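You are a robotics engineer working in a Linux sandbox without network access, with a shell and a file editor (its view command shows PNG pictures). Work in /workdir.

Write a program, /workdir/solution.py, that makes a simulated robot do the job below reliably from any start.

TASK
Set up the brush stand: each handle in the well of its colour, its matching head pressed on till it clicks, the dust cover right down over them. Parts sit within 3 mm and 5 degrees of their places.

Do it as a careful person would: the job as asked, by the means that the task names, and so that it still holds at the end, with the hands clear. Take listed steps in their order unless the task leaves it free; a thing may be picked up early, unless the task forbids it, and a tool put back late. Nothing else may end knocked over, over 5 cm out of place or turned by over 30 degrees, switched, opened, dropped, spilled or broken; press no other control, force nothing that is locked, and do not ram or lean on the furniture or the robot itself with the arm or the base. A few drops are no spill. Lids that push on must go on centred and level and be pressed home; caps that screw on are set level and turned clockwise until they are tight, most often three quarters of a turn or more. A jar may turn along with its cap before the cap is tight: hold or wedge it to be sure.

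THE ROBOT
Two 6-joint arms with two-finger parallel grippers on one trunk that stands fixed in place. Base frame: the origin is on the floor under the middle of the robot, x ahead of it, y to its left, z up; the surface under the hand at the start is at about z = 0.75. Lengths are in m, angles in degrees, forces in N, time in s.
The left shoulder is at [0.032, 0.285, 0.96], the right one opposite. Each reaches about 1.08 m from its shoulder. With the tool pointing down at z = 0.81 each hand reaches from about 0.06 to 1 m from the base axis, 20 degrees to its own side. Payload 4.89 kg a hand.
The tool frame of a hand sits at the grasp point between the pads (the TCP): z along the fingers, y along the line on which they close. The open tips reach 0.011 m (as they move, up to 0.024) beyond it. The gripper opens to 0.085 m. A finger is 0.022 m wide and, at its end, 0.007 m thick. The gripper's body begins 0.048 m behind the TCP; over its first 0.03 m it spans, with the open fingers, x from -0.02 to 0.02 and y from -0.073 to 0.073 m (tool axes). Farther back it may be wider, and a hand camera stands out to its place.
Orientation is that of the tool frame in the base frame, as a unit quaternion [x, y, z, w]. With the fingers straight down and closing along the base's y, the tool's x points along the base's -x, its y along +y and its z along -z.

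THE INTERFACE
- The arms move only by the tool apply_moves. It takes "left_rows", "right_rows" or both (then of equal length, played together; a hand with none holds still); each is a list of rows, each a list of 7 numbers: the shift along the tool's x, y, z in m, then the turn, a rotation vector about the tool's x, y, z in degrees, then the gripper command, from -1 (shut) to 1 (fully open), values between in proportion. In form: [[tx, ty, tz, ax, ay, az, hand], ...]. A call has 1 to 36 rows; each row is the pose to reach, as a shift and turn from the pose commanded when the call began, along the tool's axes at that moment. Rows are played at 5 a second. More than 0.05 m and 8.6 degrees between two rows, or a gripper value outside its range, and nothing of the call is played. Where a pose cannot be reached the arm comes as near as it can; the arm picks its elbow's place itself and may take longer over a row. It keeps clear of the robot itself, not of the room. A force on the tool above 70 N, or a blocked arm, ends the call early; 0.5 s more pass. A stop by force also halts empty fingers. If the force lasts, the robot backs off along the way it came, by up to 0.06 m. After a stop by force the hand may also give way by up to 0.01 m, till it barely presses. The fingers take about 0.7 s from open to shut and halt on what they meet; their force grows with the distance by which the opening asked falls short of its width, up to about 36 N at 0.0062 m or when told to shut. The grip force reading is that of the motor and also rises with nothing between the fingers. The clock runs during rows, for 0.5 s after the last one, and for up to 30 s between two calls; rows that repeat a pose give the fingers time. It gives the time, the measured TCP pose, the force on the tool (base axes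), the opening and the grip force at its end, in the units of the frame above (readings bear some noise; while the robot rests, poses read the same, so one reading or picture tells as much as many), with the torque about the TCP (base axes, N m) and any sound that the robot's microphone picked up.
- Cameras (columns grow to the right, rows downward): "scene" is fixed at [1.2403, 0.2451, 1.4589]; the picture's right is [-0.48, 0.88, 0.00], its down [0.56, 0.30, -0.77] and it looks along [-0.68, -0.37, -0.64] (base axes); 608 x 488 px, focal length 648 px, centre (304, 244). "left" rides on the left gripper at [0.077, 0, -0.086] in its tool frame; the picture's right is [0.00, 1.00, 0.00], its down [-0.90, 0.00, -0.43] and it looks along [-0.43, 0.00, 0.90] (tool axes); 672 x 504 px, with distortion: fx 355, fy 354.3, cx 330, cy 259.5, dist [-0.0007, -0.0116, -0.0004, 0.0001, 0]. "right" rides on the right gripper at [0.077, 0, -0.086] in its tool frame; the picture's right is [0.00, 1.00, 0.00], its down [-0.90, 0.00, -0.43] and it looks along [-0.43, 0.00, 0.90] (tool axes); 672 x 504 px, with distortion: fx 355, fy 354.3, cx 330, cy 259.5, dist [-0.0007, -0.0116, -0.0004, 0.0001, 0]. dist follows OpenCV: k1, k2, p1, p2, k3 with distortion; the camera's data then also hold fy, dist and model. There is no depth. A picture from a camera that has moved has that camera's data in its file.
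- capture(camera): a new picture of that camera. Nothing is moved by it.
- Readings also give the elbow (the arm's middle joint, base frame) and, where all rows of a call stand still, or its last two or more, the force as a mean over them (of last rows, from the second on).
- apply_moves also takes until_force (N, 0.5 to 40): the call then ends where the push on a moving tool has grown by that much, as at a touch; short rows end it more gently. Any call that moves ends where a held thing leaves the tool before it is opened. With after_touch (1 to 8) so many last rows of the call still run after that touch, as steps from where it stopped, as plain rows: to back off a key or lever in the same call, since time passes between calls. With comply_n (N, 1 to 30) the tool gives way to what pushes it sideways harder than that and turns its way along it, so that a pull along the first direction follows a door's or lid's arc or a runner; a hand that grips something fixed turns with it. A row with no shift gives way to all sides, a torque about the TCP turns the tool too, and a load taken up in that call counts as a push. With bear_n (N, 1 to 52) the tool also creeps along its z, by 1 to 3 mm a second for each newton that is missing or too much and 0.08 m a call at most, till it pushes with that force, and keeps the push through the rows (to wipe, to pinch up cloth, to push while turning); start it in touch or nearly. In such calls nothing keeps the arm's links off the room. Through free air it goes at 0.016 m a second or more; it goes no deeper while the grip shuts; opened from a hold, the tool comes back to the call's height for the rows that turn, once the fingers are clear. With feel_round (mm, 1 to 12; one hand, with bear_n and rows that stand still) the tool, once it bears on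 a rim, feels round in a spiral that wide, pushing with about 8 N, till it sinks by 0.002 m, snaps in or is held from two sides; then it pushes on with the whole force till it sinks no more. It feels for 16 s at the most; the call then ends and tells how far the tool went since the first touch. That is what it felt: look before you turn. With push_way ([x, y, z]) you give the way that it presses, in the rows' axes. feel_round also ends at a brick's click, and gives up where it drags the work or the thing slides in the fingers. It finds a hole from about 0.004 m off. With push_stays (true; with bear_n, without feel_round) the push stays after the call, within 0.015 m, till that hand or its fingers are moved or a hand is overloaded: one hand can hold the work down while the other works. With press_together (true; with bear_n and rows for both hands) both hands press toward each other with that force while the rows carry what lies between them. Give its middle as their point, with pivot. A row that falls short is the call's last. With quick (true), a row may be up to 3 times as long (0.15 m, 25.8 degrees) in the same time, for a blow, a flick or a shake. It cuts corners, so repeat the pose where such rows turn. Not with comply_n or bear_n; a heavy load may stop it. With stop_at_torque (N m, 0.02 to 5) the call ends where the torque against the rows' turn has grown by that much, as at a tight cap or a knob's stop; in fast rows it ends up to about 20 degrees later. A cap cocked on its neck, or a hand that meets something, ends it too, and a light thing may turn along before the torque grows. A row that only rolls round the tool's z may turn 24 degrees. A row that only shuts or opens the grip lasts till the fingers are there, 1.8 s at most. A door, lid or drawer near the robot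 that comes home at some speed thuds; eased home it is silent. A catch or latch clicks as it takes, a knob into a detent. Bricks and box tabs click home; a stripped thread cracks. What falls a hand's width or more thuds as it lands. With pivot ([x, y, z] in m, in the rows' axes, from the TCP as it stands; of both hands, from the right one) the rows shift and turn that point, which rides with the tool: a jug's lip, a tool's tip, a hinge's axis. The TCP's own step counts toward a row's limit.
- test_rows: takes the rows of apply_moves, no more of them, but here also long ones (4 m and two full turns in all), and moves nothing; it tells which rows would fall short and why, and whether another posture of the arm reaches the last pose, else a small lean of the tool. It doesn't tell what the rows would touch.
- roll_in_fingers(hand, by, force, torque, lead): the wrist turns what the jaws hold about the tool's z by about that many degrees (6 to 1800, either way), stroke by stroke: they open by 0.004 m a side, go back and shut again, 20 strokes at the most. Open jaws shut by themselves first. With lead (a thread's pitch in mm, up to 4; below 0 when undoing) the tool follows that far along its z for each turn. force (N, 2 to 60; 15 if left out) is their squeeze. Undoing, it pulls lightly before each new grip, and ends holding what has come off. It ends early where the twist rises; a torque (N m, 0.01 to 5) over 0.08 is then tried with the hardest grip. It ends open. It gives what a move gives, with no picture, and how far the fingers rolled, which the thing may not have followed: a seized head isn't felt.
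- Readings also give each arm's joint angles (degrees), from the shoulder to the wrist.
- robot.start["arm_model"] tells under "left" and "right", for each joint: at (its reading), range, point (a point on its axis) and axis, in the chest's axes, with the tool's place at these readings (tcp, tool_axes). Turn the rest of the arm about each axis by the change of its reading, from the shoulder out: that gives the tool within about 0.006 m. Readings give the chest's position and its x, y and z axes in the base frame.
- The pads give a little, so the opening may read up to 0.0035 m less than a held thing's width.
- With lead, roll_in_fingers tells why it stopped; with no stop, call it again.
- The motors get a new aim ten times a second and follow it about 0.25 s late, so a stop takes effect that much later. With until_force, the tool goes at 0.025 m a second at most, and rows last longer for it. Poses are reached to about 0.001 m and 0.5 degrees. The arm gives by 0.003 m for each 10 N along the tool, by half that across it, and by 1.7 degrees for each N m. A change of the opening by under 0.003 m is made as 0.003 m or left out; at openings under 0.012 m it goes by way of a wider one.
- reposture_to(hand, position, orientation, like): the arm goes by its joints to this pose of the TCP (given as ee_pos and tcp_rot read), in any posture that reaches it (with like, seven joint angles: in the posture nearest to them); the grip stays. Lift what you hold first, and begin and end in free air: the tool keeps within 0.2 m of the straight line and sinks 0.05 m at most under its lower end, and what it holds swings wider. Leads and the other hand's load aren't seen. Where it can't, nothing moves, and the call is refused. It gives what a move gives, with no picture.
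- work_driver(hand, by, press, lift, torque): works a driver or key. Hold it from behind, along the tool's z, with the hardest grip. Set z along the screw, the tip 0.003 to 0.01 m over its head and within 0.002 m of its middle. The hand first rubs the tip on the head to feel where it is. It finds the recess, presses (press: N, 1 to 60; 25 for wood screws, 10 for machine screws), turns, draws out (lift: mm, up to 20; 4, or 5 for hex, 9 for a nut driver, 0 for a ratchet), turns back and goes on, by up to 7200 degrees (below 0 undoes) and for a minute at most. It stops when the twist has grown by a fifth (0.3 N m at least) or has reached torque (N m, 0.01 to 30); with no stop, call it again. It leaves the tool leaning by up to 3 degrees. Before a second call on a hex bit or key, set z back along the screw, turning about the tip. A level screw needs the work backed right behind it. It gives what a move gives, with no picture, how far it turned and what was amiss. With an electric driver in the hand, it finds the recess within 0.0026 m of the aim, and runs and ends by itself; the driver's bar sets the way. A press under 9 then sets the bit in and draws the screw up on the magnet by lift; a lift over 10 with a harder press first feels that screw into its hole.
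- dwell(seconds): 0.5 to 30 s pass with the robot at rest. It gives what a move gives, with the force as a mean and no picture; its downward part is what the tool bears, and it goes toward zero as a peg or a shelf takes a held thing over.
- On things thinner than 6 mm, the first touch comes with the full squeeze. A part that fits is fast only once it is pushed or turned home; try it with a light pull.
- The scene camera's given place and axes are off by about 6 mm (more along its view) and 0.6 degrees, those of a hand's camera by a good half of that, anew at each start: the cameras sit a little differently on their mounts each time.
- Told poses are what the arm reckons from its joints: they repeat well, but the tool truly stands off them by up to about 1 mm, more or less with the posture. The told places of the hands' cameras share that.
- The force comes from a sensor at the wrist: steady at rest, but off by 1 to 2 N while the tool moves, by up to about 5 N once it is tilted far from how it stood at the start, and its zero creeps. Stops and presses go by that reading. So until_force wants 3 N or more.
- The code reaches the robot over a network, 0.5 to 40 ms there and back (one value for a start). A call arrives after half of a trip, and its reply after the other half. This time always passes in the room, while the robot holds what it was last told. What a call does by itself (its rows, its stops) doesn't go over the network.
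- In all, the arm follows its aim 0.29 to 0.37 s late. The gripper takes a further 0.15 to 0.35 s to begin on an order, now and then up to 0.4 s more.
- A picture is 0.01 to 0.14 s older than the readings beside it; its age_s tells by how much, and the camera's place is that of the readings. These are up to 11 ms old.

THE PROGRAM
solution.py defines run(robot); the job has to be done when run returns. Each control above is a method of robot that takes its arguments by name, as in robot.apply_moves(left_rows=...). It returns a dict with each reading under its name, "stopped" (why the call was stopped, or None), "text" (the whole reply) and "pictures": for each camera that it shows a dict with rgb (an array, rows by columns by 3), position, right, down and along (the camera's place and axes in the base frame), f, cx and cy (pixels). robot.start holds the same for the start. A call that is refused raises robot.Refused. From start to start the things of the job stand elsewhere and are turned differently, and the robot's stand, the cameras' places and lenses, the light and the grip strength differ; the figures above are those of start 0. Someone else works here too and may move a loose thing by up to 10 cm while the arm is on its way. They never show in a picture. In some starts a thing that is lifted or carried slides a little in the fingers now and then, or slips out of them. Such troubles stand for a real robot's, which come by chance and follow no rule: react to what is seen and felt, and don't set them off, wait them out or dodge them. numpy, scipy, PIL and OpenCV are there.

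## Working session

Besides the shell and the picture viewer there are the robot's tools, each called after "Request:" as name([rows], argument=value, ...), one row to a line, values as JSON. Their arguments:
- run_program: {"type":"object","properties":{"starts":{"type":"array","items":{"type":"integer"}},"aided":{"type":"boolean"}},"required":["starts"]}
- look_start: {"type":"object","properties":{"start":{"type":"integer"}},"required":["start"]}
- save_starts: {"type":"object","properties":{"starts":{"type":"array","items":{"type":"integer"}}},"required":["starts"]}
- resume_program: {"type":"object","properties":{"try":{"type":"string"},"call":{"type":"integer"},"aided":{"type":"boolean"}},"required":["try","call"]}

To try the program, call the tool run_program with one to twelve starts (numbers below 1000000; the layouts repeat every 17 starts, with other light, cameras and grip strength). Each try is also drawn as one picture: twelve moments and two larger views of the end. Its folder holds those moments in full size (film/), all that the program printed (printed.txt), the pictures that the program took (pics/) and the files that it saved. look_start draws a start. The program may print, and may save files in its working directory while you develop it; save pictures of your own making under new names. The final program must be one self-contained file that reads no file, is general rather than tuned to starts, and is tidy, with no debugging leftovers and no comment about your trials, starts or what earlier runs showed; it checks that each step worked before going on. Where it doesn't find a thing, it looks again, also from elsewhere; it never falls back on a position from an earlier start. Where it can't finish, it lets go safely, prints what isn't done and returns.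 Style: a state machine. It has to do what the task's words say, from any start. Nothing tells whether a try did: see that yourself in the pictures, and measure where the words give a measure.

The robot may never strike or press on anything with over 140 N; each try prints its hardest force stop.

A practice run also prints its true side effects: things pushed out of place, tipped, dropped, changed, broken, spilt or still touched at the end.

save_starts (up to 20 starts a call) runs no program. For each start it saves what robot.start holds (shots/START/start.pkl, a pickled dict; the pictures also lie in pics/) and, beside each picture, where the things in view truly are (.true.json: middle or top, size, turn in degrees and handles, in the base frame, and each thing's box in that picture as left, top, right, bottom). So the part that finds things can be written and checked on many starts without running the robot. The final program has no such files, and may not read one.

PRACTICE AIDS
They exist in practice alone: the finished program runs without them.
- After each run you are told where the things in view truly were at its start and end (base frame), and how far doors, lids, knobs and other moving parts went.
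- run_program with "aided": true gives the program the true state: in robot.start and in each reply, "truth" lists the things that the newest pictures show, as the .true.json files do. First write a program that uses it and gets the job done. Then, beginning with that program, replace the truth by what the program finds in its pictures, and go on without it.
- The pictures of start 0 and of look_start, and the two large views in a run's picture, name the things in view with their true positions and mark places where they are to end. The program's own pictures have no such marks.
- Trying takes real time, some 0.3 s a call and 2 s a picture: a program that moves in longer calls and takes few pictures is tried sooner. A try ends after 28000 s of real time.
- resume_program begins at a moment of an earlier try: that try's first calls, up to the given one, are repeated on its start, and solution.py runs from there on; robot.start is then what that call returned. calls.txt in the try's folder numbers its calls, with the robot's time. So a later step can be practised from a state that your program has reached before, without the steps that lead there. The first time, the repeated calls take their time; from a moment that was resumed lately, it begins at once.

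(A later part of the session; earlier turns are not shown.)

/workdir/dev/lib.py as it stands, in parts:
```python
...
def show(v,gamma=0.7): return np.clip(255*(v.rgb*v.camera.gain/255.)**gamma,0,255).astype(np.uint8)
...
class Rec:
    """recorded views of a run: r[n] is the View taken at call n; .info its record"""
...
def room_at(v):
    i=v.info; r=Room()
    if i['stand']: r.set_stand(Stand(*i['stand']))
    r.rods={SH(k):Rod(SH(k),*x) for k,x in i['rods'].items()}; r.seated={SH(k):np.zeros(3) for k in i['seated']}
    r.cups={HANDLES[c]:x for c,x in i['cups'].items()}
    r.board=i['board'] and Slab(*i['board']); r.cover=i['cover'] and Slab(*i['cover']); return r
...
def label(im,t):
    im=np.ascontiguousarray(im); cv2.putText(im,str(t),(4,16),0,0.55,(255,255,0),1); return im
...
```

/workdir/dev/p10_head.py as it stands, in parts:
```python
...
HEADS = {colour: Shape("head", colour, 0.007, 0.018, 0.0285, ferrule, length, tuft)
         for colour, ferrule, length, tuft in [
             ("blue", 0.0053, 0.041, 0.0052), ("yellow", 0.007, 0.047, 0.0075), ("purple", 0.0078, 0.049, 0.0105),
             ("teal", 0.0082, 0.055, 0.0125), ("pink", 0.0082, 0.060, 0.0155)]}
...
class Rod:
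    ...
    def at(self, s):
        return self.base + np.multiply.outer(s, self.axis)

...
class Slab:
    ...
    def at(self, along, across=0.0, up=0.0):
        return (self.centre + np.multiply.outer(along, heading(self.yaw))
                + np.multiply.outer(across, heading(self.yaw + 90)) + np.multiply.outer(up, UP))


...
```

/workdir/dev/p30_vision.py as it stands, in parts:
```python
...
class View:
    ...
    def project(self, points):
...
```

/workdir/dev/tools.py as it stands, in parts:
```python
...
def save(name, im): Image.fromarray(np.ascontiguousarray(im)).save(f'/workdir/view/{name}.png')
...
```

```bash
cd /workdir/dev; cat p80_job.py dev_tail.py
```

```text
# ---------------------------------------------------------------- the job

STAGES = (list(HANDLES.values()), list(HEADS.values()), [KNOB])
STANDING_HEIGHT = {"handle": 0.10, "head": 0.07, "cover": 0.19}
ENTRY = {"handle": WELL_DEPTH, "head": 0.0095, "cover": WELL_DEPTH}
MOST_STEPS, MOST_SETBACKS, MOST_SETBACKS_WITH_A_PART = 220, 25, 9


def search_offsets(spacing, ahead, aside, count):
    """Spots of a honeycomb around the aim, the likeliest first, given how far off it may be each way."""
    spots = np.array([(a + b / 2, b * 0.866) for a, b in itertools.product(range(-6, 7), repeat=2)]) * spacing
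    return spots[np.argsort(np.linalg.norm(spots / [ahead, aside], axis=1), kind="stable")[:count]]


class Job:
    """The state machine. Each state is a method that does one step, checks it and returns the next state."""

    def __init__(self, robot):
        self.robot = robot
        self.room = Room()
        self.arms = [Arm(robot, hand, self.room) for hand in MIRROR]
        self.part = None
        self.views = []
        self.failed_grasps = []
        self.hints = []
        self.inspected = set()
        self.setbacks = Counter()

    def run(self):
        state = self.overview
        for _ in range(MOST_STEPS):
            try:
                state = state()
            except (Trouble, self.robot.Refused) as trouble:
                print(f"Setback: {trouble}"[:110])
                self.setbacks[self.part] += 1
                state = self.recover
            if state is None:
                return
            if self.setbacks[self.part] > MOST_SETBACKS_WITH_A_PART or self.setbacks.total() > MOST_SETBACKS:
                break
        self.give_up()

    def use(self, arm):
        """Give one arm the room to work in."""
        for other in self.arms:
            if other is not arm:
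                other.park()
        self.arm = arm

    def missing(self):
        return [shape for stage in STAGES for shape in stage if self.room.place_of(shape) is None]

    def notice(self, views, shape):
        """Look for a part in the pictures and note its place; tells whether it was seen."""
        room = self.room
        if shape == KNOB:
            cover = find_cover(views, room.table_z + BOARD_FLOOR + COVER_HEIGHT + KNOB_HEIGHT)
            room.cover = cover or room.cover
            return bool(cover)
        rod = search_rod(views, shape, room.table_z, room.rods.get(shape))
        if rod is None:
            return False
        exact = measure_rod(views, rod, room.table_z)
        room.rods[shape] = rod = exact or rod
        if shape.kind == "handle" and rod.upright and abs(rod.base[2] - room.table_z - BOARD_FLOOR) < 0.003:
            room.cups[shape] = rod.base
        return bool(exact)

    def notice_board(self, views):
        room = self.room
        room.board = (room.board and fit_board(views, room.board)) or find_board(views, room.table_z) or room.board

    def lose(self, shape, place):
        """Forget where a part was, and look for it near the place first."""
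        self.hints.insert(0, np.array([*place[:2], self.room.table_z + 0.02]))
        self.room.rods.pop(shape, None)
        self.room.seated.pop(shape, None)
        if shape == KNOB:
            self.room.cover = None

    # ------------------------------------------------------------ states: looking

    def overview(self):
        """From high up, find the stand and the cover, which is the tallest thing to keep clear of."""
        room = self.room
        room.unseen_height = STANDING_HEIGHT["cover"]
        for x, arm in itertools.product((0.83, 0.93, 0.72), self.arms):
            self.use(arm)
            views, stand = [], None
            for y in (-0.08, 0.1, -0.25, 0.28):
                views += arm.look(np.array([x, y, TABLE_Z + 0.1]) * MIRROR[arm.hand], [(0, 15, 0.35)])
                if views and not stand and (stand := spot_stand(views[-1], TABLE_Z + STAND_HEIGHT)):
                    room.set_stand(stand)
                    for view in views:
                        view.maps.clear()
                if stand and any(self.notice([view], KNOB) for view in reversed(views)):
                    room.unseen_height = STANDING_HEIGHT["handle"]
                    return self.calibrate
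        raise Trouble("the stand and the cover are not in sight")

    def calibrate(self):
        """Learn how each hand's camera is mounted, from the stand's rings."""
        room = self.room
        for arm in self.arms:
            if arm.calibrated:
                continue
            self.use(arm)
            yaw = arm.natural_yaw(room.stand.centre) / 2
            wishes = [(yaw + 55, 15, 0.19), (yaw, -15, 0.19), (yaw - 50, 15, 0.19), (yaw - 10, 50, 0.19),
                      (yaw + 20, 35, 0.19)]
            seen = [(view, stand) for view in arm.look(room.stand.centre + 0.05 * UP, wishes)
                    if (stand := spot_stand(view, room.stand.centre[2]))]
            sightings = [(view, ring_centres(view, stand)) for view, stand in seen]
            known = any(other.calibrated for other in self.arms)
            stand = None
            if sum(len(centres) >= 3 for _, centres in sightings) >= 3:
                stand = calibrate(arm.camera, sightings, room.stand, 0.0016 if known else 0.2)
            if not stand or any(sighted.colours != stand.colours for _, sighted in seen):
                raise Trouble(f"the {arm.hand} camera's pictures of the stand do not agree")
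            room.set_stand(stand)
            arm.calibrated = True
        return self.survey

    def survey(self):
        """Look over the table, spot by spot, until every part is found."""
        room = self.room
        sweep = [(-0.07, 0.27), (-0.09, -0.25), (-0.1, -0.42), (-0.12, 0.0), (-0.07, 0.45), (0.0, -0.2), (0.0, 0.15)]
        spots = self.hints[:2] + [room.stand.centre + [x, y, -0.02] for x, y in sweep]
        for spot in spots:
            if not self.missing():
                break
            room.unseen_height = max(STANDING_HEIGHT[shape.kind] for shape in self.missing())
            self.use(self.arms[1] if spot[1] > (0.25 if self.arm is self.arms[0] else -0.05) else self.arms[0])
            yaw = self.arm.natural_yaw(spot) / 2
            views = self.arm.look(spot, [(yaw + 30, 35, 0.28), (yaw, 5, 0.28), (yaw - 30, 35, 0.28)])
            near_cover = room.cover and np.linalg.norm((room.cover.centre - spot)[:2]) < 0.15
            for shape in {*self.missing(), *[KNOB] * bool(near_cover)}:
                self.notice(views, shape)
            if not room.board:
                self.notice_board(views)
        if self.missing():
            self.setbacks[self.part] += 2
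            raise Trouble("not in sight: " + ", ".join(map(str, self.missing())))
        room.unseen_height, self.hints = 0.0, []
        return self.choose

    def choose(self):
        """Pick the next part and the arm for it. A part that cannot be put in place as it lies is laid anew."""
        room = self.room
        for number, stage in enumerate(STAGES):
            waiting = [shape for shape in stage if shape not in room.seated]
            if waiting:
                break
            if number not in self.inspected:
                return self.inspect
        else:
            return self.finish
        if number == 0:
            waiting.sort(key=lambda shape: np.linalg.norm(room.rods[shape].base - room.stand.centre))
        best = (np.inf, None, None)
        for (order, shape), arm in itertools.product(enumerate(waiting), self.arms):
            cost = 0.6 * order + 0.6 * self.setbacks[shape] + 0.4 * (arm is not self.arm)
            if cost < best[0] and (grasp := plan_grasp(arm.hand, room, room.place_of(shape), self.failed_grasps)):
                best = min(best, (cost + grasp.cost, shape, arm), key=lambda option: option[0])
        if best[1]:
            self.part = best[1]
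            self.use(best[2])
            return self.locate
        self.part = waiting[self.setbacks.total() % len(waiting)]
        self.lose(self.part, room.place_of(self.part).base)
        raise Trouble(f"no way to take the {self.part}")

    def locate(self):
        """Look closely at the part and at what lies around it."""
        room, arm, shape = self.room, self.arm, self.part
        rod = room.place_of(shape)
        target = rod.at(shape.body_end * (0.75 if shape.kind == "handle" else 0.5))
        yaw = arm.natural_yaw(target) / 2 + 15 * (self.setbacks[shape] % 3 - 1) * bool(self.setbacks[shape])
        if shape == KNOB:
            wishes = [(yaw + 30, 15, 0.23), (yaw - 30, 28, 0.23)]
        elif rod.upright:
            wishes = [(yaw + 35, 40, 0.19), (yaw - 35, 40, 0.19)]
        else:
            wishes = [(yaw + 50, 20, 0.17), (yaw, -10, 0.17), (yaw - 50, 20, 0.17)]
        self.views = arm.look(target, wishes, shape)
        if not self.notice(self.views, shape):
            self.lose(shape, rod.base)
            raise Trouble(f"the {shape} is not where it was seen")
        for other, neighbour in list(room.rods.items()):
            if other != shape and np.linalg.norm(neighbour.base - rod.base) < 0.1:
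                self.notice(self.views, other)
        if shape.kind == "head" and not rod.upright:
            self.notice_board(self.views)
        if np.linalg.norm(room.place_of(shape).base - rod.base) > 0.03:
            return self.choose
        return self.take

    def inspect(self):
        """Check that every part that was put in place stands there."""
        room, arm = self.room, self.arm
        self.part = None
        yaw = arm.natural_yaw(room.stand.centre) / 2
        if KNOB in room.seated:
            views = arm.look(room.cover.centre, [(yaw + 30, 15, 0.23), (yaw - 30, 28, 0.23)], KNOB)
            if not self.notice(views, KNOB):
                self.lose(KNOB, room.stand.centre)
                raise Trouble("the cover is not on the stand")
            room.set_stand(fit_stand(views, room.stand) or room.stand)
            error = room.place_of(KNOB).base - room.seat(KNOB).base
            if np.linalg.norm(error) > 0.005:
                del room.seated[KNOB]
                raise Trouble("the cover is not right down")
        else:
            target = room.stand.centre + 0.035 * UP
            views = arm.look(target, [(yaw + 30, 40, 0.21), (yaw, 28, 0.23), (yaw - 30, 40, 0.21)])
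            stand = fit_stand(views, room.stand)
            if not stand:
                return self.refind_stand
            room.set_stand(stand)
            for shape in [HEADS[c] if HEADS[c] in room.seated else HANDLES[c] for c in COLOURS]:
                seat = room.seat(shape)
                rod = measure_rod(views, seat, room.table_z)
                error = rod.at(shape.body_end) - seat.at(shape.body_end) if rod else None
                if rod is None or np.linalg.norm(error) > 0.003:
                    self.lose(shape, seat.base)
                    raise Trouble(f"the {shape} is not in its place")
                if shape.kind == "handle":
                    room.seated[shape] = room.seated[shape] + 0.5 * error * [1, 1, 0]
        self.inspected = {number for number, stage in enumerate(STAGES) if set(stage) <= set(room.seated)}
        return self.choose

    def refind_stand(self):
        """The stand has been moved: find it again."""
        room, arm = self.room, self.arm
        yaw = arm.natural_yaw(room.stand.centre) / 2
        for wishes in ([(yaw, -10, 0.3), (yaw + 30, 5, 0.3)], [(yaw - 30, 15, 0.35), (yaw, 28, 0.35)]):
            views = arm.look(room.stand.centre, wishes)
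            for view in views:
                stand = find_stand(view, room.stand.centre[2], 4)
                if stand and stand.colours == room.stand.colours and (stand := fit_stand(views, stand)):
                    room.set_stand(stand)
                    return self.carry if arm.load else self.choose
        raise Trouble("the stand is not in sight")

    # ------------------------------------------------------------ states: handling

    def take(self):
        """Close the fingers on the part and lift it."""
        room, arm, shape = self.room, self.arm, self.part
        rod = room.place_of(shape)
        grasp = plan_grasp(arm.hand, room, rod, self.failed_grasps)
        if grasp is None:
            raise Trouble(f"the {arm.hand} hand has no way to take the {shape}")
        self.failed_grasps.append(grasp)
        back = -APPROACH * grasp.rotation[:, 2]
        arm.travel(grasp.position + back, grasp.rotation, grasp.opening)
        view = arm.view()
        if has_left(view, rod):
            raise Trouble(f"the {shape} has been moved")
        self.notice(self.views + [view], shape)
        s = (grasp.position - rod.base) @ rod.axis - 0.01
        shift, rod = room.place_of(shape).at(s) - rod.at(s), room.place_of(shape)
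        if np.linalg.norm(shift) > 0.004:
            raise Trouble(f"the {shape} is not where it seemed to be")
        if arm.touch(grasp.position + shift, 5.0, 0.005):
            if np.linalg.norm(arm.position - grasp.position - shift) > 0.003:
                raise Trouble(f"the fingers met something on their way to the {shape}")
            arm.move(arm.aim + 0.0007 * UP)
        arm.set_opening(0.0)
        if not -0.0045 < arm.width - grasp.width < 0.0035:
            raise Trouble(f"the fingers closed to {arm.width * 1000:.1f} mm, which is not the {shape}")
        arm.load = load_of(rod, room, arm.position, arm.rotation, arm.width)
        room.pick_up(shape)
        self.failed_grasps.pop()
        self.views = [arm.view()]
        arm.move(arm.aim + LIFT[shape.kind] * UP, step=0.008)
        return self.carry if grasp.final else self.lay_down

    def carry(self):
        """Bring the part over its seat, and see that the stand is still there."""
        room, arm, shape = self.room, self.arm, self.part
        cost, side = plan_placing(arm.hand, room, arm.load)
        if not np.isfinite(cost):
            return self.lay_down
        arm.travel(*carrying_poses(arm.load, room.seat(shape).base + HOVER[shape.kind] * UP, UP, side))
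        view = arm.view()
        stand = fit_stand([view], room.stand)
        if not stand:
            return self.refind_stand if shape != KNOB else self.put_in
        moved = np.linalg.norm(stand.wells() - room.stand.wells(), axis=1).max()
        if shape.kind == "handle" or moved > 0.002:
            room.set_stand(stand)
        return self.carry if moved > 0.004 else self.put_in

    def put_in(self):
        """Lower the part, feeling for the way in, and press it home."""
        room, arm, shape = self.room, self.arm, self.part
        seat, entry = room.seat(shape), ENTRY[shape.kind]
        side = arm.aim_rotation @ arm.load.side
        side = unit(side * [1, 1, 0]) if shape != KNOB else heading(room.stand.yaw) * np.sign(side @ heading(room.stand.yaw))
        position, rotation = carrying_poses(arm.load, seat.base, UP, side)
        spacing, force, sunk = {"handle": (0.0015, 5.0, 0.005), "head": (0.0018, 6.0, 0.0013),
                                "cover": (0.0025, 4.0, 0.006)}[shape.kind]
        for ahead, aside in search_offsets(spacing, 1.7, 1.0, 13):
            aim = position + ahead * np.cross(side, UP) + aside * side
            arm.move(aim + (entry + 0.006) * UP, rotation)
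            arm.touch(aim - 0.003 * UP, force, 0.001 if shape.kind == "head" else 0.002)
            if (arm.position - position)[2] < entry - sunk and self.press_home(aim):
                room.seated[shape] = np.zeros(3)
                self.inspected.discard(next(number for number, stage in enumerate(STAGES) if shape in stage))
                return self.let_go
            arm.move(np.array([*arm.aim[:2], position[2] + entry + 0.006]))
        raise Trouble(f"the {shape} does not go in")

    def press_home(self, aim):
        """Push a part that has found its way in; tells whether it is home."""
        arm, kind = self.arm, self.part.kind
        if kind == "head":
            for force in (22.0, 32.0):
                if "snap" not in arm.text:
                    arm.touch(aim - 0.02 * UP, force, 0.001)
            return "snap" in arm.text
        if (arm.position - aim)[2] > 0.003:
            arm.touch(aim - 0.006 * UP, 10.0, 0.002)
        return kind == "handle" or (arm.position - aim)[2] < 0.006

    def lay_down(self):
        """Lay the part on a free spot of the table."""
        arm = self.arm
        self.setbacks[self.part] += 1
        cost, rod, side = plan_laying(arm.hand, self.room, arm.load)
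        if not np.isfinite(cost):
            raise Trouble(f"no free spot for the {self.part}")
        position, rotation = carrying_poses(arm.load, rod.base, rod.axis, side)
        arm.travel(position + 0.025 * UP, rotation)
        if arm.touch(position - 0.003 * UP, 4.0, 0.002):
            arm.move(arm.aim + 0.0005 * UP)
        return self.let_go

    def let_go(self):
        """Open the fingers and draw them back."""
        arm = self.arm
        self.room.put_down(arm.load, arm.position, arm.rotation)
        width, arm.load = arm.load.width, None
        arm.set_opening(width + 2 * FINGER_GAP + 0.001)
        arm.move(arm.aim - APPROACH * arm.aim_rotation[:, 2], step=0.01)
        return self.choose

    # ------------------------------------------------------------ states: trouble and the end

    def recover(self):
        """Get the hand into a known state, then go on with whatever is next."""
        arm = self.arm
        if arm.load and not arm.holds():
            self.lose(self.part, arm.position)
            arm.load = None
        if arm.load:
            arm.move(arm.aim + 0.02 * UP)
            return self.lay_down if self.part != KNOB else self.carry
        if arm.opening == 0:
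            arm.set_opening(arm.width + 2 * FINGER_GAP)
        if arm.clearance(arm.aim[None], arm.aim_rotation[None], self.room.solids())[0] < 0.015:
            arm.move(arm.aim - 0.03 * arm.aim_rotation[:, 2], step=0.01)
        if not all(other.calibrated for other in self.arms):
            return self.overview
        return self.survey

    def give_up(self):
        """Put down what is held, and say what is left."""
        try:
            if self.arm.load and self.arm.holds() and self.part != KNOB:
                self.lay_down()()
            self.finish()
        except (Trouble, self.robot.Refused) as trouble:
            print(f"Could not clear the hands: {trouble}")

    def finish(self):
        for arm in self.arms:
            arm.park()
        left = [str(shape) for stage in STAGES for shape in stage if shape not in self.room.seated]
        print("Not in place: " + ", ".join(left) if left else "The brush stand is set up.")


def run(robot):
    Job(robot).run()


# ================= development only =================
import pickle, time, traceback
np.set_printoptions(suppress=True, linewidth=200, precision=1)
_LOG = []
_REC = dict(views=[], calls=[])
def _log(*a):
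    _LOG.append(" ".join(str(x) for x in a))
def _mm(v): return np.round(np.asarray(v, float) * 1000, 1)
_NAMES = dict(pink='powder', teal='blusher', purple='contour', yellow='blending', blue='shader')

class _Spy:
    def __init__(self, robot):
        self.r, self.start, self.Refused = robot, robot.start, robot.Refused
        self.n, self.t, self.job, self.truth, self.state, self.pics = 0, 0, None, {}, '', 0
        self.track(robot.start.get("truth"))
    def track(self, truth):
        if not truth: return
        job = self.job
        arm = job and job.arm
        held = arm and arm.load and arm.load.rod.shape
        handles = [t for t in truth if t['name'] == 'brush handle']
        keyed = {t['name']: {'tilt': 0, 'yaw': 0, **t} for t in truth if t['name'] != 'brush handle' and 'centre' in t}
        old = {k: v for k, v in self.truth.items() if k.startswith('handle#')}
        if handles and not old and len(handles) == 5:
            for c, t in zip(('purple', 'pink', 'yellow', 'blue', 'teal'), sorted(handles, key=lambda t: t['centre'][1])): keyed['handle#' + c] = t
        elif handles and old:
            ks = list(old)
            ref = [arm.load.rod.carried(arm.position, arm.rotation).at(.0435) if held and held.kind == 'handle' and k == 'handle#' + held.colour else np.array(old[k]['centre']) for k in ks]
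            d = np.array([[np.linalg.norm(r - t['centre']) ** .5 for t in handles] for r in ref])
            for i, j in zip(*linear_sum_assignment(d)): keyed[ks[i]] = handles[j]
        for k, t in keyed.items():
            o = self.truth.get(k)
            if held and k == _key(held):
                rod = arm.load.rod.carried(arm.position, arm.rotation)
                c = rod.at(held.length / 2) if held != KNOB else rod.at(KNOB_HEIGHT - .085)
                e = arm.rotation.T @ (t['centre'] - c); w = t['centre'] - c
                cur = (e, t['tilt'] - angle_between(rod.axis, UP))
                last = getattr(self, 'inhand', None)
                if last is None or last[0] is not arm.load or np.linalg.norm(last[1][0] - e) > .0016 or abs(last[1][1] - cur[1]) > 1.6:
                    yaw = f" yaw {wrap(t['yaw'] - azimuth(arm.rotation @ arm.load.side), 180):.1f}" if held == KNOB else ''
                    _log(f"    [{self.n}] TRUE in hand: tool {_mm(e)} world {_mm(w)} tilt {t['tilt']} (thought {angle_between(rod.axis, UP):.0f}){yaw}")
                    self.inhand = (arm.load, cur)
                self.truth[k] = t
            elif o is None: self.truth[k] = t
            elif np.linalg.norm(np.subtract(o['centre'], t['centre'])) > .0019 or abs(o['tilt'] - t['tilt']) > 2:
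                _log(f"    [{self.n}] TRUE MOVED {k}: by {_mm(np.subtract(t['centre'], o['centre']))} to {t['centre']} yaw {o['yaw']}->{t['yaw']} tilt {o['tilt']}->{t['tilt']}" + (f" tcp {arm.position.round(3).tolist()}" if arm else ''))
                self.truth[k] = t
    def apply_moves(self, **kw):
        self.n += 1
        if self.n > 750 or time.time() - _T0[0] > 1500: raise RuntimeError("dev limit")
        o = self.r.apply_moves(**kw)
        self.t = o['time_s']
        hand = 'left' if 'left_rows' in kw else 'right'
        arm = next(a for a in self.job.arms if a.hand == hand); arm.take_readings(o)
        heard = [l for l in o['text'].split('\n') if 'heard' in l]
        _REC['calls'].append(dict(n=self.n, kw=kw, o={k: v for k, v in o.items() if k != 'pictures'}))
        if heard or (o['stopped'] and 'was asked' not in o['stopped']): _log(f"    [{self.n}] {(o['stopped'] or '')[:70]} {heard}")
        if 'leant' in o['text']: _log(f"    [{self.n}] !! LEANT")
        if 'until_force' in kw and self.state in ('put_in', 'lay_down') and arm.load:
            rod = arm.load.rod.carried(arm.position, arm.rotation); seat = self.job.room.seat(rod.shape)
            _log(f"    [{self.n}] touch {kw['until_force']}: {'stop' if o['stopped'] else 'free'} off seat {_mm(rod.base - seat.base)} F {np.array(o[hand + '_force'])} w {arm.width * 1000:.1f}")
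        self.track(o.get('truth'))
        return o
    def capture(self, **kw):
        self.n += 1
        o = self.r.capture(**kw)
        self.track(o.get('truth'))
        return o

def _key(shape):
    return 'dust cover' if shape == KNOB else 'handle#' + shape.colour if shape.kind == 'handle' else _NAMES[shape.colour] + ' brush head'

def _wrap_state(name):
    f = getattr(Job, name)
    def g(self, *a):
        spy = self.robot; spy.state = name; t0 = time.process_time()
        if name not in ('choose', 'let_go'): _log(f"[{spy.n}] t={spy.t:.0f} {name} {self.part or ''} {self.arm.hand[0]}")
        try:
            return f(self, *a)
        except Exception as e:
            _log(f"    [{spy.n}] !! {type(e).__name__}: {e}"); raise
        finally:
            if time.process_time() - t0 > 8: _log(f"    cpu {time.process_time() - t0:.0f}")
            if name == 'calibrate':
                for arm in self.arms: _log('    cam', arm.hand, _mm(arm.camera.correction[:3]), np.degrees(arm.camera.correction[3:]).round(2).tolist())
    setattr(Job, name, g)
for _n in _STATES: _wrap_state(_n)

_view = Arm.view
def _rec_view(self):
    v = _view(self); spy = self.robot; job = spy.job
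    _REC['views'].append(dict(n=spy.n, hand=self.hand, position=v.position, rotation=v.rotation, opening=v.opening, focal=v.focal, centre=v.centre, dist=v.dist,
        state=spy.state, part=job.part and (job.part.kind, job.part.colour), truth=dict(spy.truth),
        load=self.load and (self.load.rod.base, self.load.rod.axis, self.load.side, self.load.width),
        stand=job.room.stand and (job.room.stand.centre, job.room.stand.yaw, job.room.stand.colours),
        rods={(s.kind, s.colour): (r.base, r.axis) for s, r in job.room.rods.items()}, seated=[(s.kind, s.colour) for s in job.room.seated],
        cups={s.colour: c for s, c in job.room.cups.items()},
        board=job.room.board and (job.room.board.centre, job.room.board.yaw), cover=job.room.cover and (job.room.cover.centre, job.room.cover.yaw)))
    return v
Arm.view = _rec_view

_notice = Job.notice
def _log_notice(self, views, shape):
    ok = _notice(self, views, shape); rod = self.room.place_of(shape); t = self.robot.truth.get(_key(shape))
    if shape == self.part or self.robot.state in ('survey', 'overview'):
        if rod is not None and (ok or shape == self.part):
            c = rod.at(shape.length / 2) if shape != KNOB else rod.at(KNOB_HEIGHT - .085)
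            err = f"err {_mm(c - t['centre'])} tilt {angle_between(rod.axis, UP):.0f}/{t['tilt']}" if t else f"at {c.round(3).tolist()} tilt {angle_between(rod.axis, UP):.0f}"
            if shape == self.part or not t or np.linalg.norm(c - t['centre']) > .003:
                _log(f"    {'saw' if ok else 'NOT seen'} {shape} {err}" + (f" az {azimuth(rod.axis):.0f}" if not rod.upright else '') + (f" yaw {self.room.cover.yaw:.1f}/{t and t['yaw']}" if shape == KNOB else ''))
    return ok
Job.notice = _log_notice

_set_stand = Room.set_stand
def _log_set_stand(self, stand):
    old = self.stand; _set_stand(self, stand); t = _SPY[0].truth.get('brush stand')
    d = old and np.linalg.norm(stand.wells() - old.wells(), axis=1).max()
    if not old or d > .0008 or _SPY[0].state == 'calibrate':
        _log(f"    stand {'change ' + str(_mm(stand.centre - old.centre)) + f' {wrap(stand.yaw - old.yaw):.2f}' if old else stand.colours}" + (f" err {_mm(stand.centre - t['centre'] - .021 * UP)} {wrap(stand.yaw - t['yaw'], 180):.1f}" if t else ''))
Room.set_stand = _log_set_stand
_SPY = []
_T0 = [time.time()]

def run(robot):
    spy = _Spy(robot); _SPY[:] = [spy]; _LOG.clear(); _REC['views'].clear(); _REC['calls'].clear(); t0 = _T0[0] = time.time()
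    job = Job(spy); spy.job = job
    import builtins, io
    globals()['print'] = lambda *a: builtins.print(*a) if not str(a[0]).startswith('Setback') else None
    try:
        job.run()
    except Exception:
        _log(traceback.format_exc()); print("CRASH", traceback.format_exc()[-600:])
    finally:
        _log(f"end calls {spy.n} pics {len(_REC['views'])} t={spy.t:.0f} real {time.time() - t0:.0f} cpu {time.process_time():.0f}")
        _REC['cameras'] = {a.hand: vars(a.camera) for a in job.arms}
        open('log.txt', 'w').write("\n".join(_LOG) + "\n")
        pickle.dump(_REC, open('rec.pkl', 'wb'))
```

```bash
cd /workdir/dev; cat lib.py brief.py ed.py build.py; cat t_plan.py | head -60; cat ../all_truth.txt 2>/dev/null | head -30; ls ..
```

```text
import sys, glob, pickle, time
from tools import load, save, grid, zoom
import numpy as np
np.set_printoptions(suppress=True, linewidth=200, precision=2)
for f in sorted(glob.glob('/workdir/dev/p[0-9][0-9]_*.py')): exec(compile(open(f).read(), f, 'exec'), globals())
def views(run, hand):
    out={}; cam=None
    for f in sorted(glob.glob(f'/workdir/runs/{run}/shot*_{hand}_*.pkl')):
        o=pickle.load(open(f,'rb')); p=o['pictures'][hand]; P=np.array(o[hand+'_ee_pos']); R=Rot.from_quat(o[hand+'_tcp_rot']).as_matrix()
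        cam=cam or Camera(p,P,R); out[o['tag']]=View(p,cam,P,R,o[hand+'_gripper_width'])
    return out
def truth(run):
    by={}
    for t in pickle.load(open(f'/workdir/runs/{run}/truth.pkl','rb')): by.setdefault(t['name'],[]).append(t)
    return by
NAMES=dict(pink='powder',teal='blusher',purple='contour',yellow='blending',blue='shader')
def calibrated(run,hand):
    V=views(run,hand); S=[]; 
    for t,v in V.items():
        if 'stand' not in t: continue
        if not S:
            s=find_stand(v,.792,3)
            if s: balance_white(v,s)
        s=find_stand(v,.792,5)
        s=s and fit_stand([v],s,True)
        if s is None: continue
        if S and s.colours!=st.colours: s=Stand(s.centre,s.yaw+180,s.colours[::-1])
        st=s; S.append((v,ring_centres(v,s)))
    st=calibrate(v.camera,S,st,.1)
    for v in V.values(): v.place_camera()
    return V,st
def show(v,gamma=0.7): return np.clip(255*(v.rgb*v.camera.gain/255.)**gamma,0,255).astype(np.uint8)
from PIL import Image
def SH(k): return KNOB if k[0]=='cover' else (HANDLES if k[0]=='handle' else HEADS)[k[1]]
class Rec:
    """recorded views of a run: r[n] is the View taken at call n; .info its record"""
    def __init__(s,run):
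        s.dir=glob.glob(f'/workdir/runs/{run}*')[0]; s.rec=pickle.load(open(s.dir+'/rec.pkl','rb')); s.cams={}
        for h,d in s.rec['cameras'].items():
            c=Camera.__new__(Camera); vars(c).update(d); s.cams[h]=c
        s.files=[f for f in sorted(glob.glob(s.dir+'/pics/*.png')) if not f.split('/')[-1].startswith('000')]
        s.info={v['n']:v for v in s.rec['views']}; s.index={v['n']:k for k,v in enumerate(s.rec['views'])}; s.calls={c['n']:c for c in s.rec['calls']}
    def __getitem__(s,n):
        i=s.info[n]; f=s.files[s.index[n]]; assert i['hand'] in f
        v=View(dict(rgb=np.array(Image.open(f).convert('RGB')),f=i['focal'][0],fy=i['focal'][1],cx=i['centre'][0],cy=i['centre'][1],dist=i['dist']),s.cams[i['hand']],i['position'],i['rotation'],i['opening'])
        v.info=i; v.n=n; return v
    def of(s,state,kind=None): return [n for n,i in s.info.items() if i['state']==state and (kind is None or (i['part'] and i['part'][0]==kind))]
    def between(s,a,b): return [s[n] for n in s.info if a<=n<=b]
def room_at(v):
    i=v.info; r=Room()
    if i['stand']: r.set_stand(Stand(*i['stand']))
    r.rods={SH(k):Rod(SH(k),*x) for k,x in i['rods'].items()}; r.seated={SH(k):np.zeros(3) for k in i['seated']}
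    r.cups={HANDLES[c]:x for c,x in i['cups'].items()}
    r.board=i['board'] and Slab(*i['board']); r.cover=i['cover'] and Slab(*i['cover']); return r
def load_at(v):
    b,a,s,w=v.info['load']; return Load(Rod(SH(v.info['part']),b,a),s,w)
def label(im,t):
    im=np.ascontiguousarray(im); cv2.putText(im,str(t),(4,16),0,0.55,(255,255,0),1); return im
def mark(im,v,pts,col=(0,255,0)):
    im=np.ascontiguousarray(im)
    for p in v.project(np.array(pts)).reshape(-1,2): cv2.circle(im,(int(round(p[0])),int(round(p[1]))),1,col,-1)
    return im
def half(im,k=.5): return cv2.resize(im,None,fx=k,fy=k,interpolation=cv2.INTER_AREA)
def key_of(sh): return 'dust cover' if sh==KNOB else 'handle#'+sh.colour if sh.kind=='handle' else NAMES[sh.colour]+' brush head'
def groups(r,states):
    out=[];last=None
    for n,i in r.info.items():
        if i['state'] in states:
            if last and n-last[0]<=3 and last[1]==(i['state'],i['part']) and len(out[-1])<3: out[-1].append(n)
            else: out.append([n])
            last=(n,(i['state'],i['part']))
    return out
import sys,glob,re
def nums(s): return [float(x) for x in re.findall(r'-?\d+\.?\d*',s)]
for d in sorted(glob.glob(f'/workdir/runs/{sys.argv[1]}*/')):
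    try: L=open(d+'log.txt').read().splitlines()
    except OSError: print(d,'no log'); continue
    print('==',d.split('/')[-2],L[-1]); ctx=None; out=[]; touches=0
    for l in L[:-1]:
        if l.startswith('['): ctx=l; touches=0; continue
        keep='!!' in l or 'NOT' in l or 'cpu' in l or not l.startswith('    ') or 'thud' in l or 'NOTE' in l
        if 'TRUE MOVED' in l: keep=max(map(abs,nums(l.split('by')[1].split(']')[0])))>3.5
        if 'TRUE in hand' in l: keep=max(map(abs,nums(l.split('tool')[1].split(']')[0])))>2 and 'put_in' not in ctx
        if ' saw ' in l and 'err' in l: keep=max(map(abs,nums(l.split('err')[1].split(']')[0])))>(2.5 if 'survey' not in ctx and 'overview' not in ctx else 12)
        if 'stand change' in l and 'calibrate' not in ctx: keep=max(map(abs,nums(l.split('change')[1].split(']')[0])))>1.5
        if 'touch' in l:
            touches+='touch 2' not in l and 'touch 3' not in l and 'touch 10' not in l; keep=touches>1 and 'touch 2' not in l or 'lay_down' in ctx
        if keep:
            if ctx and (not out or ctx not in out): out.append(ctx)
            out.append(l[2:170])
    n=int(sys.argv[2]) if len(sys.argv)>2 else 14
    print('\n'.join(out[:n]+([f'... {len(out)-n} more'] if len(out)>n else [])))
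def sub(f,a,b):
    f='/workdir/dev/'+f; s=open(f).read(); assert s.count(a)==1,(f,a[:60],s.count(a)); open(f,'w').write(s.replace(a,b))
def between(f,a,b,new):
    f='/workdir/dev/'+f; s=open(f).read(); i=s.index(a); j=s.index(b,i+1) if b else len(s); open(f,'w').write(s[:i]+new+s[j:])
import glob, re, sys
src=''.join(open(f).read() for f in sorted(glob.glob('/workdir/dev/p[0-9][0-9]_*.py')))
if 'final' not in sys.argv:
    job=src[src.index('# ------------------------------------------------------------ states'):src.index('def run(robot)')]
    states=[n for n,a in re.findall(r'^    def (\w+)\((self)\):',job,re.M)]
    src+=f'\n\n_STATES = {states}\n'+open('/workdir/dev/dev_tail.py').read()
compile(src,'solution.py','exec')
open('/workdir/solution.py','w').write(src); print(len(src.splitlines()),'lines')
from lib import *
import json
def things(n):
    seen=[]
    for f in sorted(glob.glob(f'/workdir/shots/{n}/pics/*.true.json')):
        for t in json.load(open(f))['things']:
            if not any(t['name']==u['name'] and t['centre']==u['centre'] for u in seen): seen.append(t)
    by={}
    for t in seen: by.setdefault(t['name'],[]).append(t)
    return by
def room_of(n, az=0):
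    by=things(n); room=Room()
    s=by['brush stand'][0]; room.set_stand(Stand(np.array([*s['centre'][:2],.792]),s['yaw'],COLOURS))
    b=by['brush head board'][0]; room.board=Slab(np.array([*b['centre'][:2],.75+BOARD_RIM]),b['yaw'])
    c=by['dust cover'][0]; room.cover=Slab(np.array([*c['centre'][:2],.928]),c['yaw'])
    for col,h in zip(('purple','pink','yellow','blue','teal'),sorted(by['brush handle'],key=lambda t:t['centre'][1])):
        foot=np.array([*h['centre'][:2],.758]); room.rods[HANDLES[col]]=Rod(HANDLES[col],foot,UP); room.cups[col]=foot
    for col in COLOURS:
        t=by[NAMES[col]+' brush head'][0]; sh=HEADS[col]; tilt=np.radians(t['tilt'])
        ax=UP*np.cos(tilt)+heading(float(az))*np.sin(tilt)
        room.rods[sh]=Rod(sh,np.array(t['centre'])-ax*sh.length/2,ax)
    return room
def best(room,shape,final=True):
    out=[]
    for hand in ('left','right'):
        g=plan_grasp(hand,room,room.place_of(shape),())
        out.append(f"{hand[0]}:{g.cost:.1f}/{g.lean}" if g else f"{hand[0]}:-")
    return ' '.join(out)
if __name__=='__main__':
  for n in range(17):
    room=room_of(n); t0=time.time(); print('--',n)
    print('  handles',' | '.join([ (best(room,HANDLES[c]), room.seated.__setitem__(HANDLES[c],np.zeros(3)), room.rods.pop(HANDLES[c]))[0] for c in COLOURS]))
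    o=[]
    for c in COLOURS:
        if room.rods[HEADS[c]].upright: o.append(c+' '+best(room,HEADS[c]))
        room.seated[HEADS[c]]=np.zeros(3); room.rods.pop(HEADS[c])
    print('  heads',' | '.join(o))
    print('  cover',best(room,KNOB),f'{time.time()-t0:.1f}s')
--- 0
[0.5289, 0.1856, 1.0527] [0.635, -0.3171, 1.0551] [1.2403 0.2451 1.4589] [-0.6775 -0.3691 -0.6362] 647.7
blending brush head  (0.708, -0.265, 0.781) [0.015, 0.015, 0.047] 102.0 0 [0.758, 0.805] slr
blusher brush head   (0.743, -0.43, 0.785) [0.025, 0.025, 0.055] 102.0 0 [0.758, 0.813] slr
brush handle         (0.715, 0.224, 0.801) [0.013, 0.013, 0.087] 98.0 0 [0.758, 0.845] slr
brush handle         (0.721, 0.183, 0.801) [0.013, 0.013, 0.087] 98.0 0 [0.758, 0.845] slr
brush handle         (0.727, 0.141, 0.801) [0.013, 0.013, 0.087] 98.0 0 [0.758, 0.845] slr
brush handle         (0.733, 0.1, 0.801) [0.013, 0.013, 0.087] 98.0 0 [0.758, 0.845] slr
brush handle         (0.739, 0.058, 0.801) [0.013, 0.013, 0.087] 98.0 0 [0.758, 0.845] slr
brush head board     (0.726, -0.348, 0.758) [0.22, 0.06, 0.016] -78.0 0 [0.75, 0.766] slr
brush pot            (0.965, -0.275, 0.798) [0.08, 0.078, 0.095] -90.0 0 [0.75, 0.845] slr
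brush stand          (0.846, -0.128, 0.771) [0.214, 0.07, 0.042] -91.0 0 [0.75, 0.792] slr
contour brush head   (0.726, -0.348, 0.782) [0.021, 0.021, 0.049] 102.0 0 [0.758, 0.807] slr
dust cover           (0.816, 0.154, 0.843) [0.204, 0.06, 0.17] 98.0 0 [0.758, 0.928] slr
handle board         (0.777, 0.148, 0.765) [0.235, 0.17, 0.03] -82.0 0 [0.75, 0.78] slr
powder brush head    (0.717, -0.306, 0.788) [0.031, 0.031, 0.06] 102.0 0 [0.758, 0.818] slr
shader brush head    (0.734, -0.389, 0.778) [0.014, 0.014, 0.041] 102.0 0 [0.758, 0.799] slr
--- 1
[0.6228, 0.2666, 1.0895] [0.6622, -0.2826, 1.0455] [0.9463 0.6575 1.3489] [-0.2847 -0.7603 -0.5838] 579.3
blending brush head  (0.709, -0.191, 0.757) [0.015, 0.015, 0.047] -11.0 89 [0.749, 0.766] slr
blusher brush head   (0.793, -0.349, 0.785) [0.025, 0.025, 0.055] 90.0 0 [0.758, 0.813] slr
brush handle         (0.775, 0.139, 0.801) [0.013, 0.013, 0.087] 89.0 0 [0.758, 0.845] slr
brush handle         (0.776, 0.181, 0.801) [0.013, 0.013, 0.087] 89.0 0 [0.758, 0.845] slr
brush handle         (0.777, 0.223, 0.801) [0.013, 0.013, 0.087] 89.0 0 [0.758, 0.845] slr
brush handle         (0.778, 0.265, 0.801) [0.013, 0.013, 0.087] 89.0 0 [0.758, 0.845] slr
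brush handle         (0.779, 0.307, 0.801) [0.013, 0.013, 0.087] 89.0 0 [0.758, 0.845] slr
brush head board     (0.793, -0.265, 0.758) [0.22, 0.06, 0.016] -90.0 0 [0.75, 0.766] slr
brush pot            (1.015, -0.175, 0.798) [0.08, 0.078, 0.095] -90.0 0 [0.75, 0.845] slr
brush stand          (0.895, -0.106, 0.771) [0.214, 0.07, 0.042] 98.0 0 [0.75, 0.792] slr
contour brush head   (0.793, -0.265, 0.782) [0.021, 0.021, 0.049] 90.0 0 [0.758, 0.807] slr
all_truth.txt
alltruth.py
dev
pics
runs
shots
solution.py
start0
view
```

```bash
cd /workdir; grep -n "dust cover" -A40 runs/012_start9/log.txt | sed -n '/take dust/,$p' | cut -c1-150 | head -70
```

```text
111:[224] t=436 take dust cover r
112:    saw dust cover err [0.7 1.2 0. ] tilt 0/0 yaw 100.9/101.0
113-    [229] TRUE in hand: tool [ 0.9 -0.3 -0.8] world [-0.9 -0.9 -0. ] tilt 0 (thought 0) yaw 0.1
114:[230] t=446 carry dust cover r
115:[232] t=452 put_in dust cover r
116-    [234] touch 4.0: stop off seat [ 0.2 -0.3 29.1] F [-1.8 -1.7 -3.2] w 24.0
117-    [237] touch 4.0: stop off seat [-2.2  0.1 30.1] F [-2.1 -1.9 -2.3] w 24.0
118-    [240] touch 4.0: stop off seat [ 2.3  0.6 30.1] F [-1.4 -1.5 -2.2] w 24.0
119-    [243] touch 4.0: stop off seat [-0.9  2.6 29.3] F [-1.7 -1.2 -2.3] w 24.0
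120-    [246] touch 4.0: stop off seat [-1.4 -2.4 30.4] F [-1.5 -2.1 -1.6] w 24.0
121-    [249] touch 4.0: stop off seat [ 1.6  2.4 30.1] F [-1.5 -1.3 -2.7] w 24.0
122-    [252] touch 4.0: stop off seat [ 1.3 -2.8 30.1] F [-1.8 -1.6 -2.2] w 24.0
123-    [255] touch 4.0: stop off seat [-5.   0.2 30.2] F [-1.3 -1.1 -2. ] w 24.0
124-    [258] touch 4.0: stop off seat [ 4.8 -0.3 29.9] F [-1.8 -1.  -2.3] w 24.0
125-    [261] touch 4.0: stop off seat [-3.6  2.9 30.2] F [-1.8 -1.1 -2. ] w 24.0
126-    [264] touch 4.0: stop off seat [-4.4 -2.  30.4] F [-1.6 -1.4 -2.4] w 24.0
127-    [267] touch 4.0: stop off seat [ 4.4  2.2 30. ] F [-1.8 -1.4 -2.5] w 24.0
128-    [270] touch 4.0: stop off seat [ 3.9 -2.5 30.5] F [-1.4 -1.1 -2. ] w 24.0
129:    [271] !! Trouble: the dust cover does not go in
130:[271] t=510 recover dust cover r
131:[272] t=511 carry dust cover r
132:[274] t=514 put_in dust cover r
133-    [276] touch 4.0: stop off seat [ 0.1 -0.3  0.2] F [-1.9 -1.3 -2.1] w 24.0
134:[278] t=526 inspect dust cover r
135-[282] t=531 finish  r
136-end calls 283 pics 83 t=535 real 778 cpu 27
```

```bash
cd /workdir/dev; cat > t_a.py <<'E'
from lib import *
r=Rec('012_start7')
ns=[n for n,i in r.info.items() if i['part']==('head','blue')]
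print(ns[:12])
v=r[ns[0]]; room=room_at(v); rod=room.rods.get(HEADS['blue']); print(rod, room.board)
ims=[]
for n in ns[:3]:
    v=r[n]; p=v.project(rod.at(.02)).astype(int); im=show(v)
    x0=int(np.clip(p[0]-150,0,372)); y0=int(np.clip(p[1]-120,0,264))
    ims.append(label(im[y0:y0+240,x0:x0+300].copy(),n))
save('a',np.hstack(ims))
E
python3 t_a.py; tail -30 ../runs/012_start7/log.txt | cut -c1-150
```

```text
[224, 226, 228, 230, 232, 234, 236, 238, 240, 242, 244, 246]
None Slab(centre=array([ 0.74, -0.37,  0.76]), yaw=np.float64(90.14862639417822))
[234] t=465 survey blue head r
    saw blue head err [0.9 0.4 0.3] tilt 98/95 az -81
    [240] !! Trouble: no way to take the blue head
[240] t=475 recover blue head r
[240] t=475 survey blue head r
    saw blue head err [ 0.8  0.3 -0. ] tilt 97/95 az -82
    [246] !! Trouble: no way to take the blue head
[246] t=485 recover blue head r
[246] t=485 survey blue head r
    saw blue head err [ 0.5 -0.   0. ] tilt 97/95 az -84
    [252] !! Trouble: no way to take the blue head
[252] t=494 recover blue head r
[252] t=494 survey blue head r
    saw blue head err [ 0.6  0.3 -0.3] tilt 96/95 az -84
    [258] !! Trouble: no way to take the blue head
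[258] t=504 recover blue head r
[258] t=504 survey blue head r
    saw blue head err [1.  0.2 0.4] tilt 99/95 az -81
    [264] !! Trouble: no way to take the blue head
[264] t=514 recover blue head r
[264] t=514 survey blue head r
    saw blue head err [0.9 0.1 0.1] tilt 98/95 az -82
    [270] !! Trouble: no way to take the blue head
[270] t=523 recover blue head r
[270] t=523 survey blue head r
    saw blue head err [1.1 0.2 0. ] tilt 97/95 az -82
    [276] !! Trouble: no way to take the blue head
[276] t=533 give_up blue head r
[276] t=533 finish blue head r
end calls 277 pics 103 t=536 real 741 cpu 36Traceback (most recent call last):
  File "/workdir/dev/t_a.py", line 8, in <module>
    v=r[n]; p=v.project(rod.at(.02)).astype(int); im=show(v)
                        ^^^^^^
AttributeError: 'NoneType' object has no attribute 'at'
```

```bash
cd /workdir/dev; cat > t_a.py <<'E'
from lib import *
r=Rec('012_start9')
for n in [n for n in r.info if n>=224]:
    i=r.info[n]; t=i['truth']
    s=t['brush stand']; c=t['dust cover']
    print(n,i['state'],'stand',np.round(np.array(i['stand'][0])*1000,1),round(i['stand'][1],2),'true',s['centre'],s['yaw'],'cover',c['centre'],c['yaw'],c['tilt'], 'tool',np.round(i['position']*1000,1), np.round(Rot.from_matrix(i['rotation']).as_euler('ZYX',degrees=True),2))
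for n in (233,234,235,275,276):
    c=r.calls[n]; o=c['o']; print(n,c['kw'].get('until_force'),len(c['kw']['right_rows']),np.round(np.array(o['right_ee_pos'])*1000,1),np.round(Rot.from_quat(o['right_tcp_rot']).as_euler('ZYX',degrees=True),2),o['right_force'],o['right_moment'],o['stopped'])
ims=[label(show(r[n]),n) for n in (231,273)]
save('a',np.hstack(ims))
E
python3 t_a.py; grep -v "^\[" ../runs/012_start9/printed.txt | tail -5; ls ../runs/012_start9 ../runs/012_start9/film
```

```text
224 locate stand [868.1 -73.7 792. ] 266.04 true [0.867, -0.075, 0.771] 86.0 cover [0.865, 0.196, 0.843] 101.0 0 tool [ 783.7  207.9 1020.7] [ 172.59   40.11 -179.9 ]
226 take stand [868.1 -73.7 792. ] 266.04 true [0.867, -0.075, 0.771] 86.0 cover [0.865, 0.196, 0.843] 101.0 0 tool [829.5 176.1 965. ] [-149.99   44.88 -179.89]
229 take stand [868.1 -73.7 792. ] 266.04 true [0.867, -0.075, 0.771] 86.0 cover [0.865, 0.196, 0.843] 101.0 0 tool [857.4 192.1 933.1] [-149.99   44.88 -179.89]
232 carry stand [868.1 -73.7 792. ] 266.04 true [0.867, -0.075, 0.771] 86.0 cover [0.868, -0.075, 0.999] 86.0 0 tool [ 858.7  -76.4 1088.9] [-164.7    45.19 -179.73]
274 carry stand [868.1 -73.7 792. ] 266.04 true [0.867, -0.075, 0.771] 86.0 cover [0.867, -0.074, 0.999] 86.0 0 tool [ 858.5  -76.  1089.3] [-164.88   45.05 -179.82]
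280 inspect stand [868.1 -73.7 792. ] 266.04 true [0.867, -0.075, 0.771] 86.0 cover [0.867, -0.075, 0.847] 86.0 0 tool [ 844.8  -92.7 1060.5] [-141.46   15.15 -179.81]
282 inspect stand [868.1 -73.7 792. ] 266.04 true [0.867, -0.075, 0.771] 86.0 cover [0.867, -0.075, 0.847] 86.0 0 tool [ 813.8  -52.2 1050.9] [158.12  27.91 179.91]
233 None 8 [858.3 -76.2 972.4] [-165.04   44.71  179.81] [-1.9, -1.6, -2.8] [0.12, -0.24, 0.05] None
234 4.0 20 [858.9 -76.6 966.2] [-165.04   44.71  179.81] [-1.8, -1.7, -3.2] [0.12, -0.26, 0.05] stopped in row 6 (right hand): the force on the tool changed by as much as was asked; the commanded pose now lies on the row's line, as far along as the tool got
235 None 3 [858.2 -76.6 973.7] [-165.04   44.71  179.81] [-2.1, -1.7, -3.3] [0.14, -0.31, 0.04] None
275 None 8 [858.1 -76.3 972.9] [-164.88   45.05 -179.82] [-1.8, -1.7, -2.7] [0.11, -0.2, 0.07] None
276 4.0 20 [858.7 -76.6 937.2] [-165.     45.07  179.88] [-1.9, -1.3, -2.1] [0.16, -0.29, 0.04] stopped in row 20 (right hand): the force on the tool changed by as much as was asked; the commanded pose now lies on the row's line, as far along as the tool got
The brush stand is set up.
../runs/012_start9:
calls.txt
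film
film.png
log.txt
pics
printed.txt
rec.pkl
solution.py

../runs/012_start9/film:
00_0s.png
01_22s.png
02_50s.png
03_74s.png
04_104s.png
05_136s.png
06_180s.png
07_228s.png
08_286s.png
09_356s.png
10_444s.png
11_535s.pngTraceback (most recent call last):
  File "/workdir/dev/t_a.py", line 9, in <module>
    ims=[label(show(r[n]),n) for n in (231,273)]
                    ~^^^
  File "/workdir/dev/lib.py", line 44, in __getitem__
    i=s.info[n]; f=s.files[s.index[n]]; assert i['hand'] in f
      ~~~~~~^^^
KeyError: 231
```

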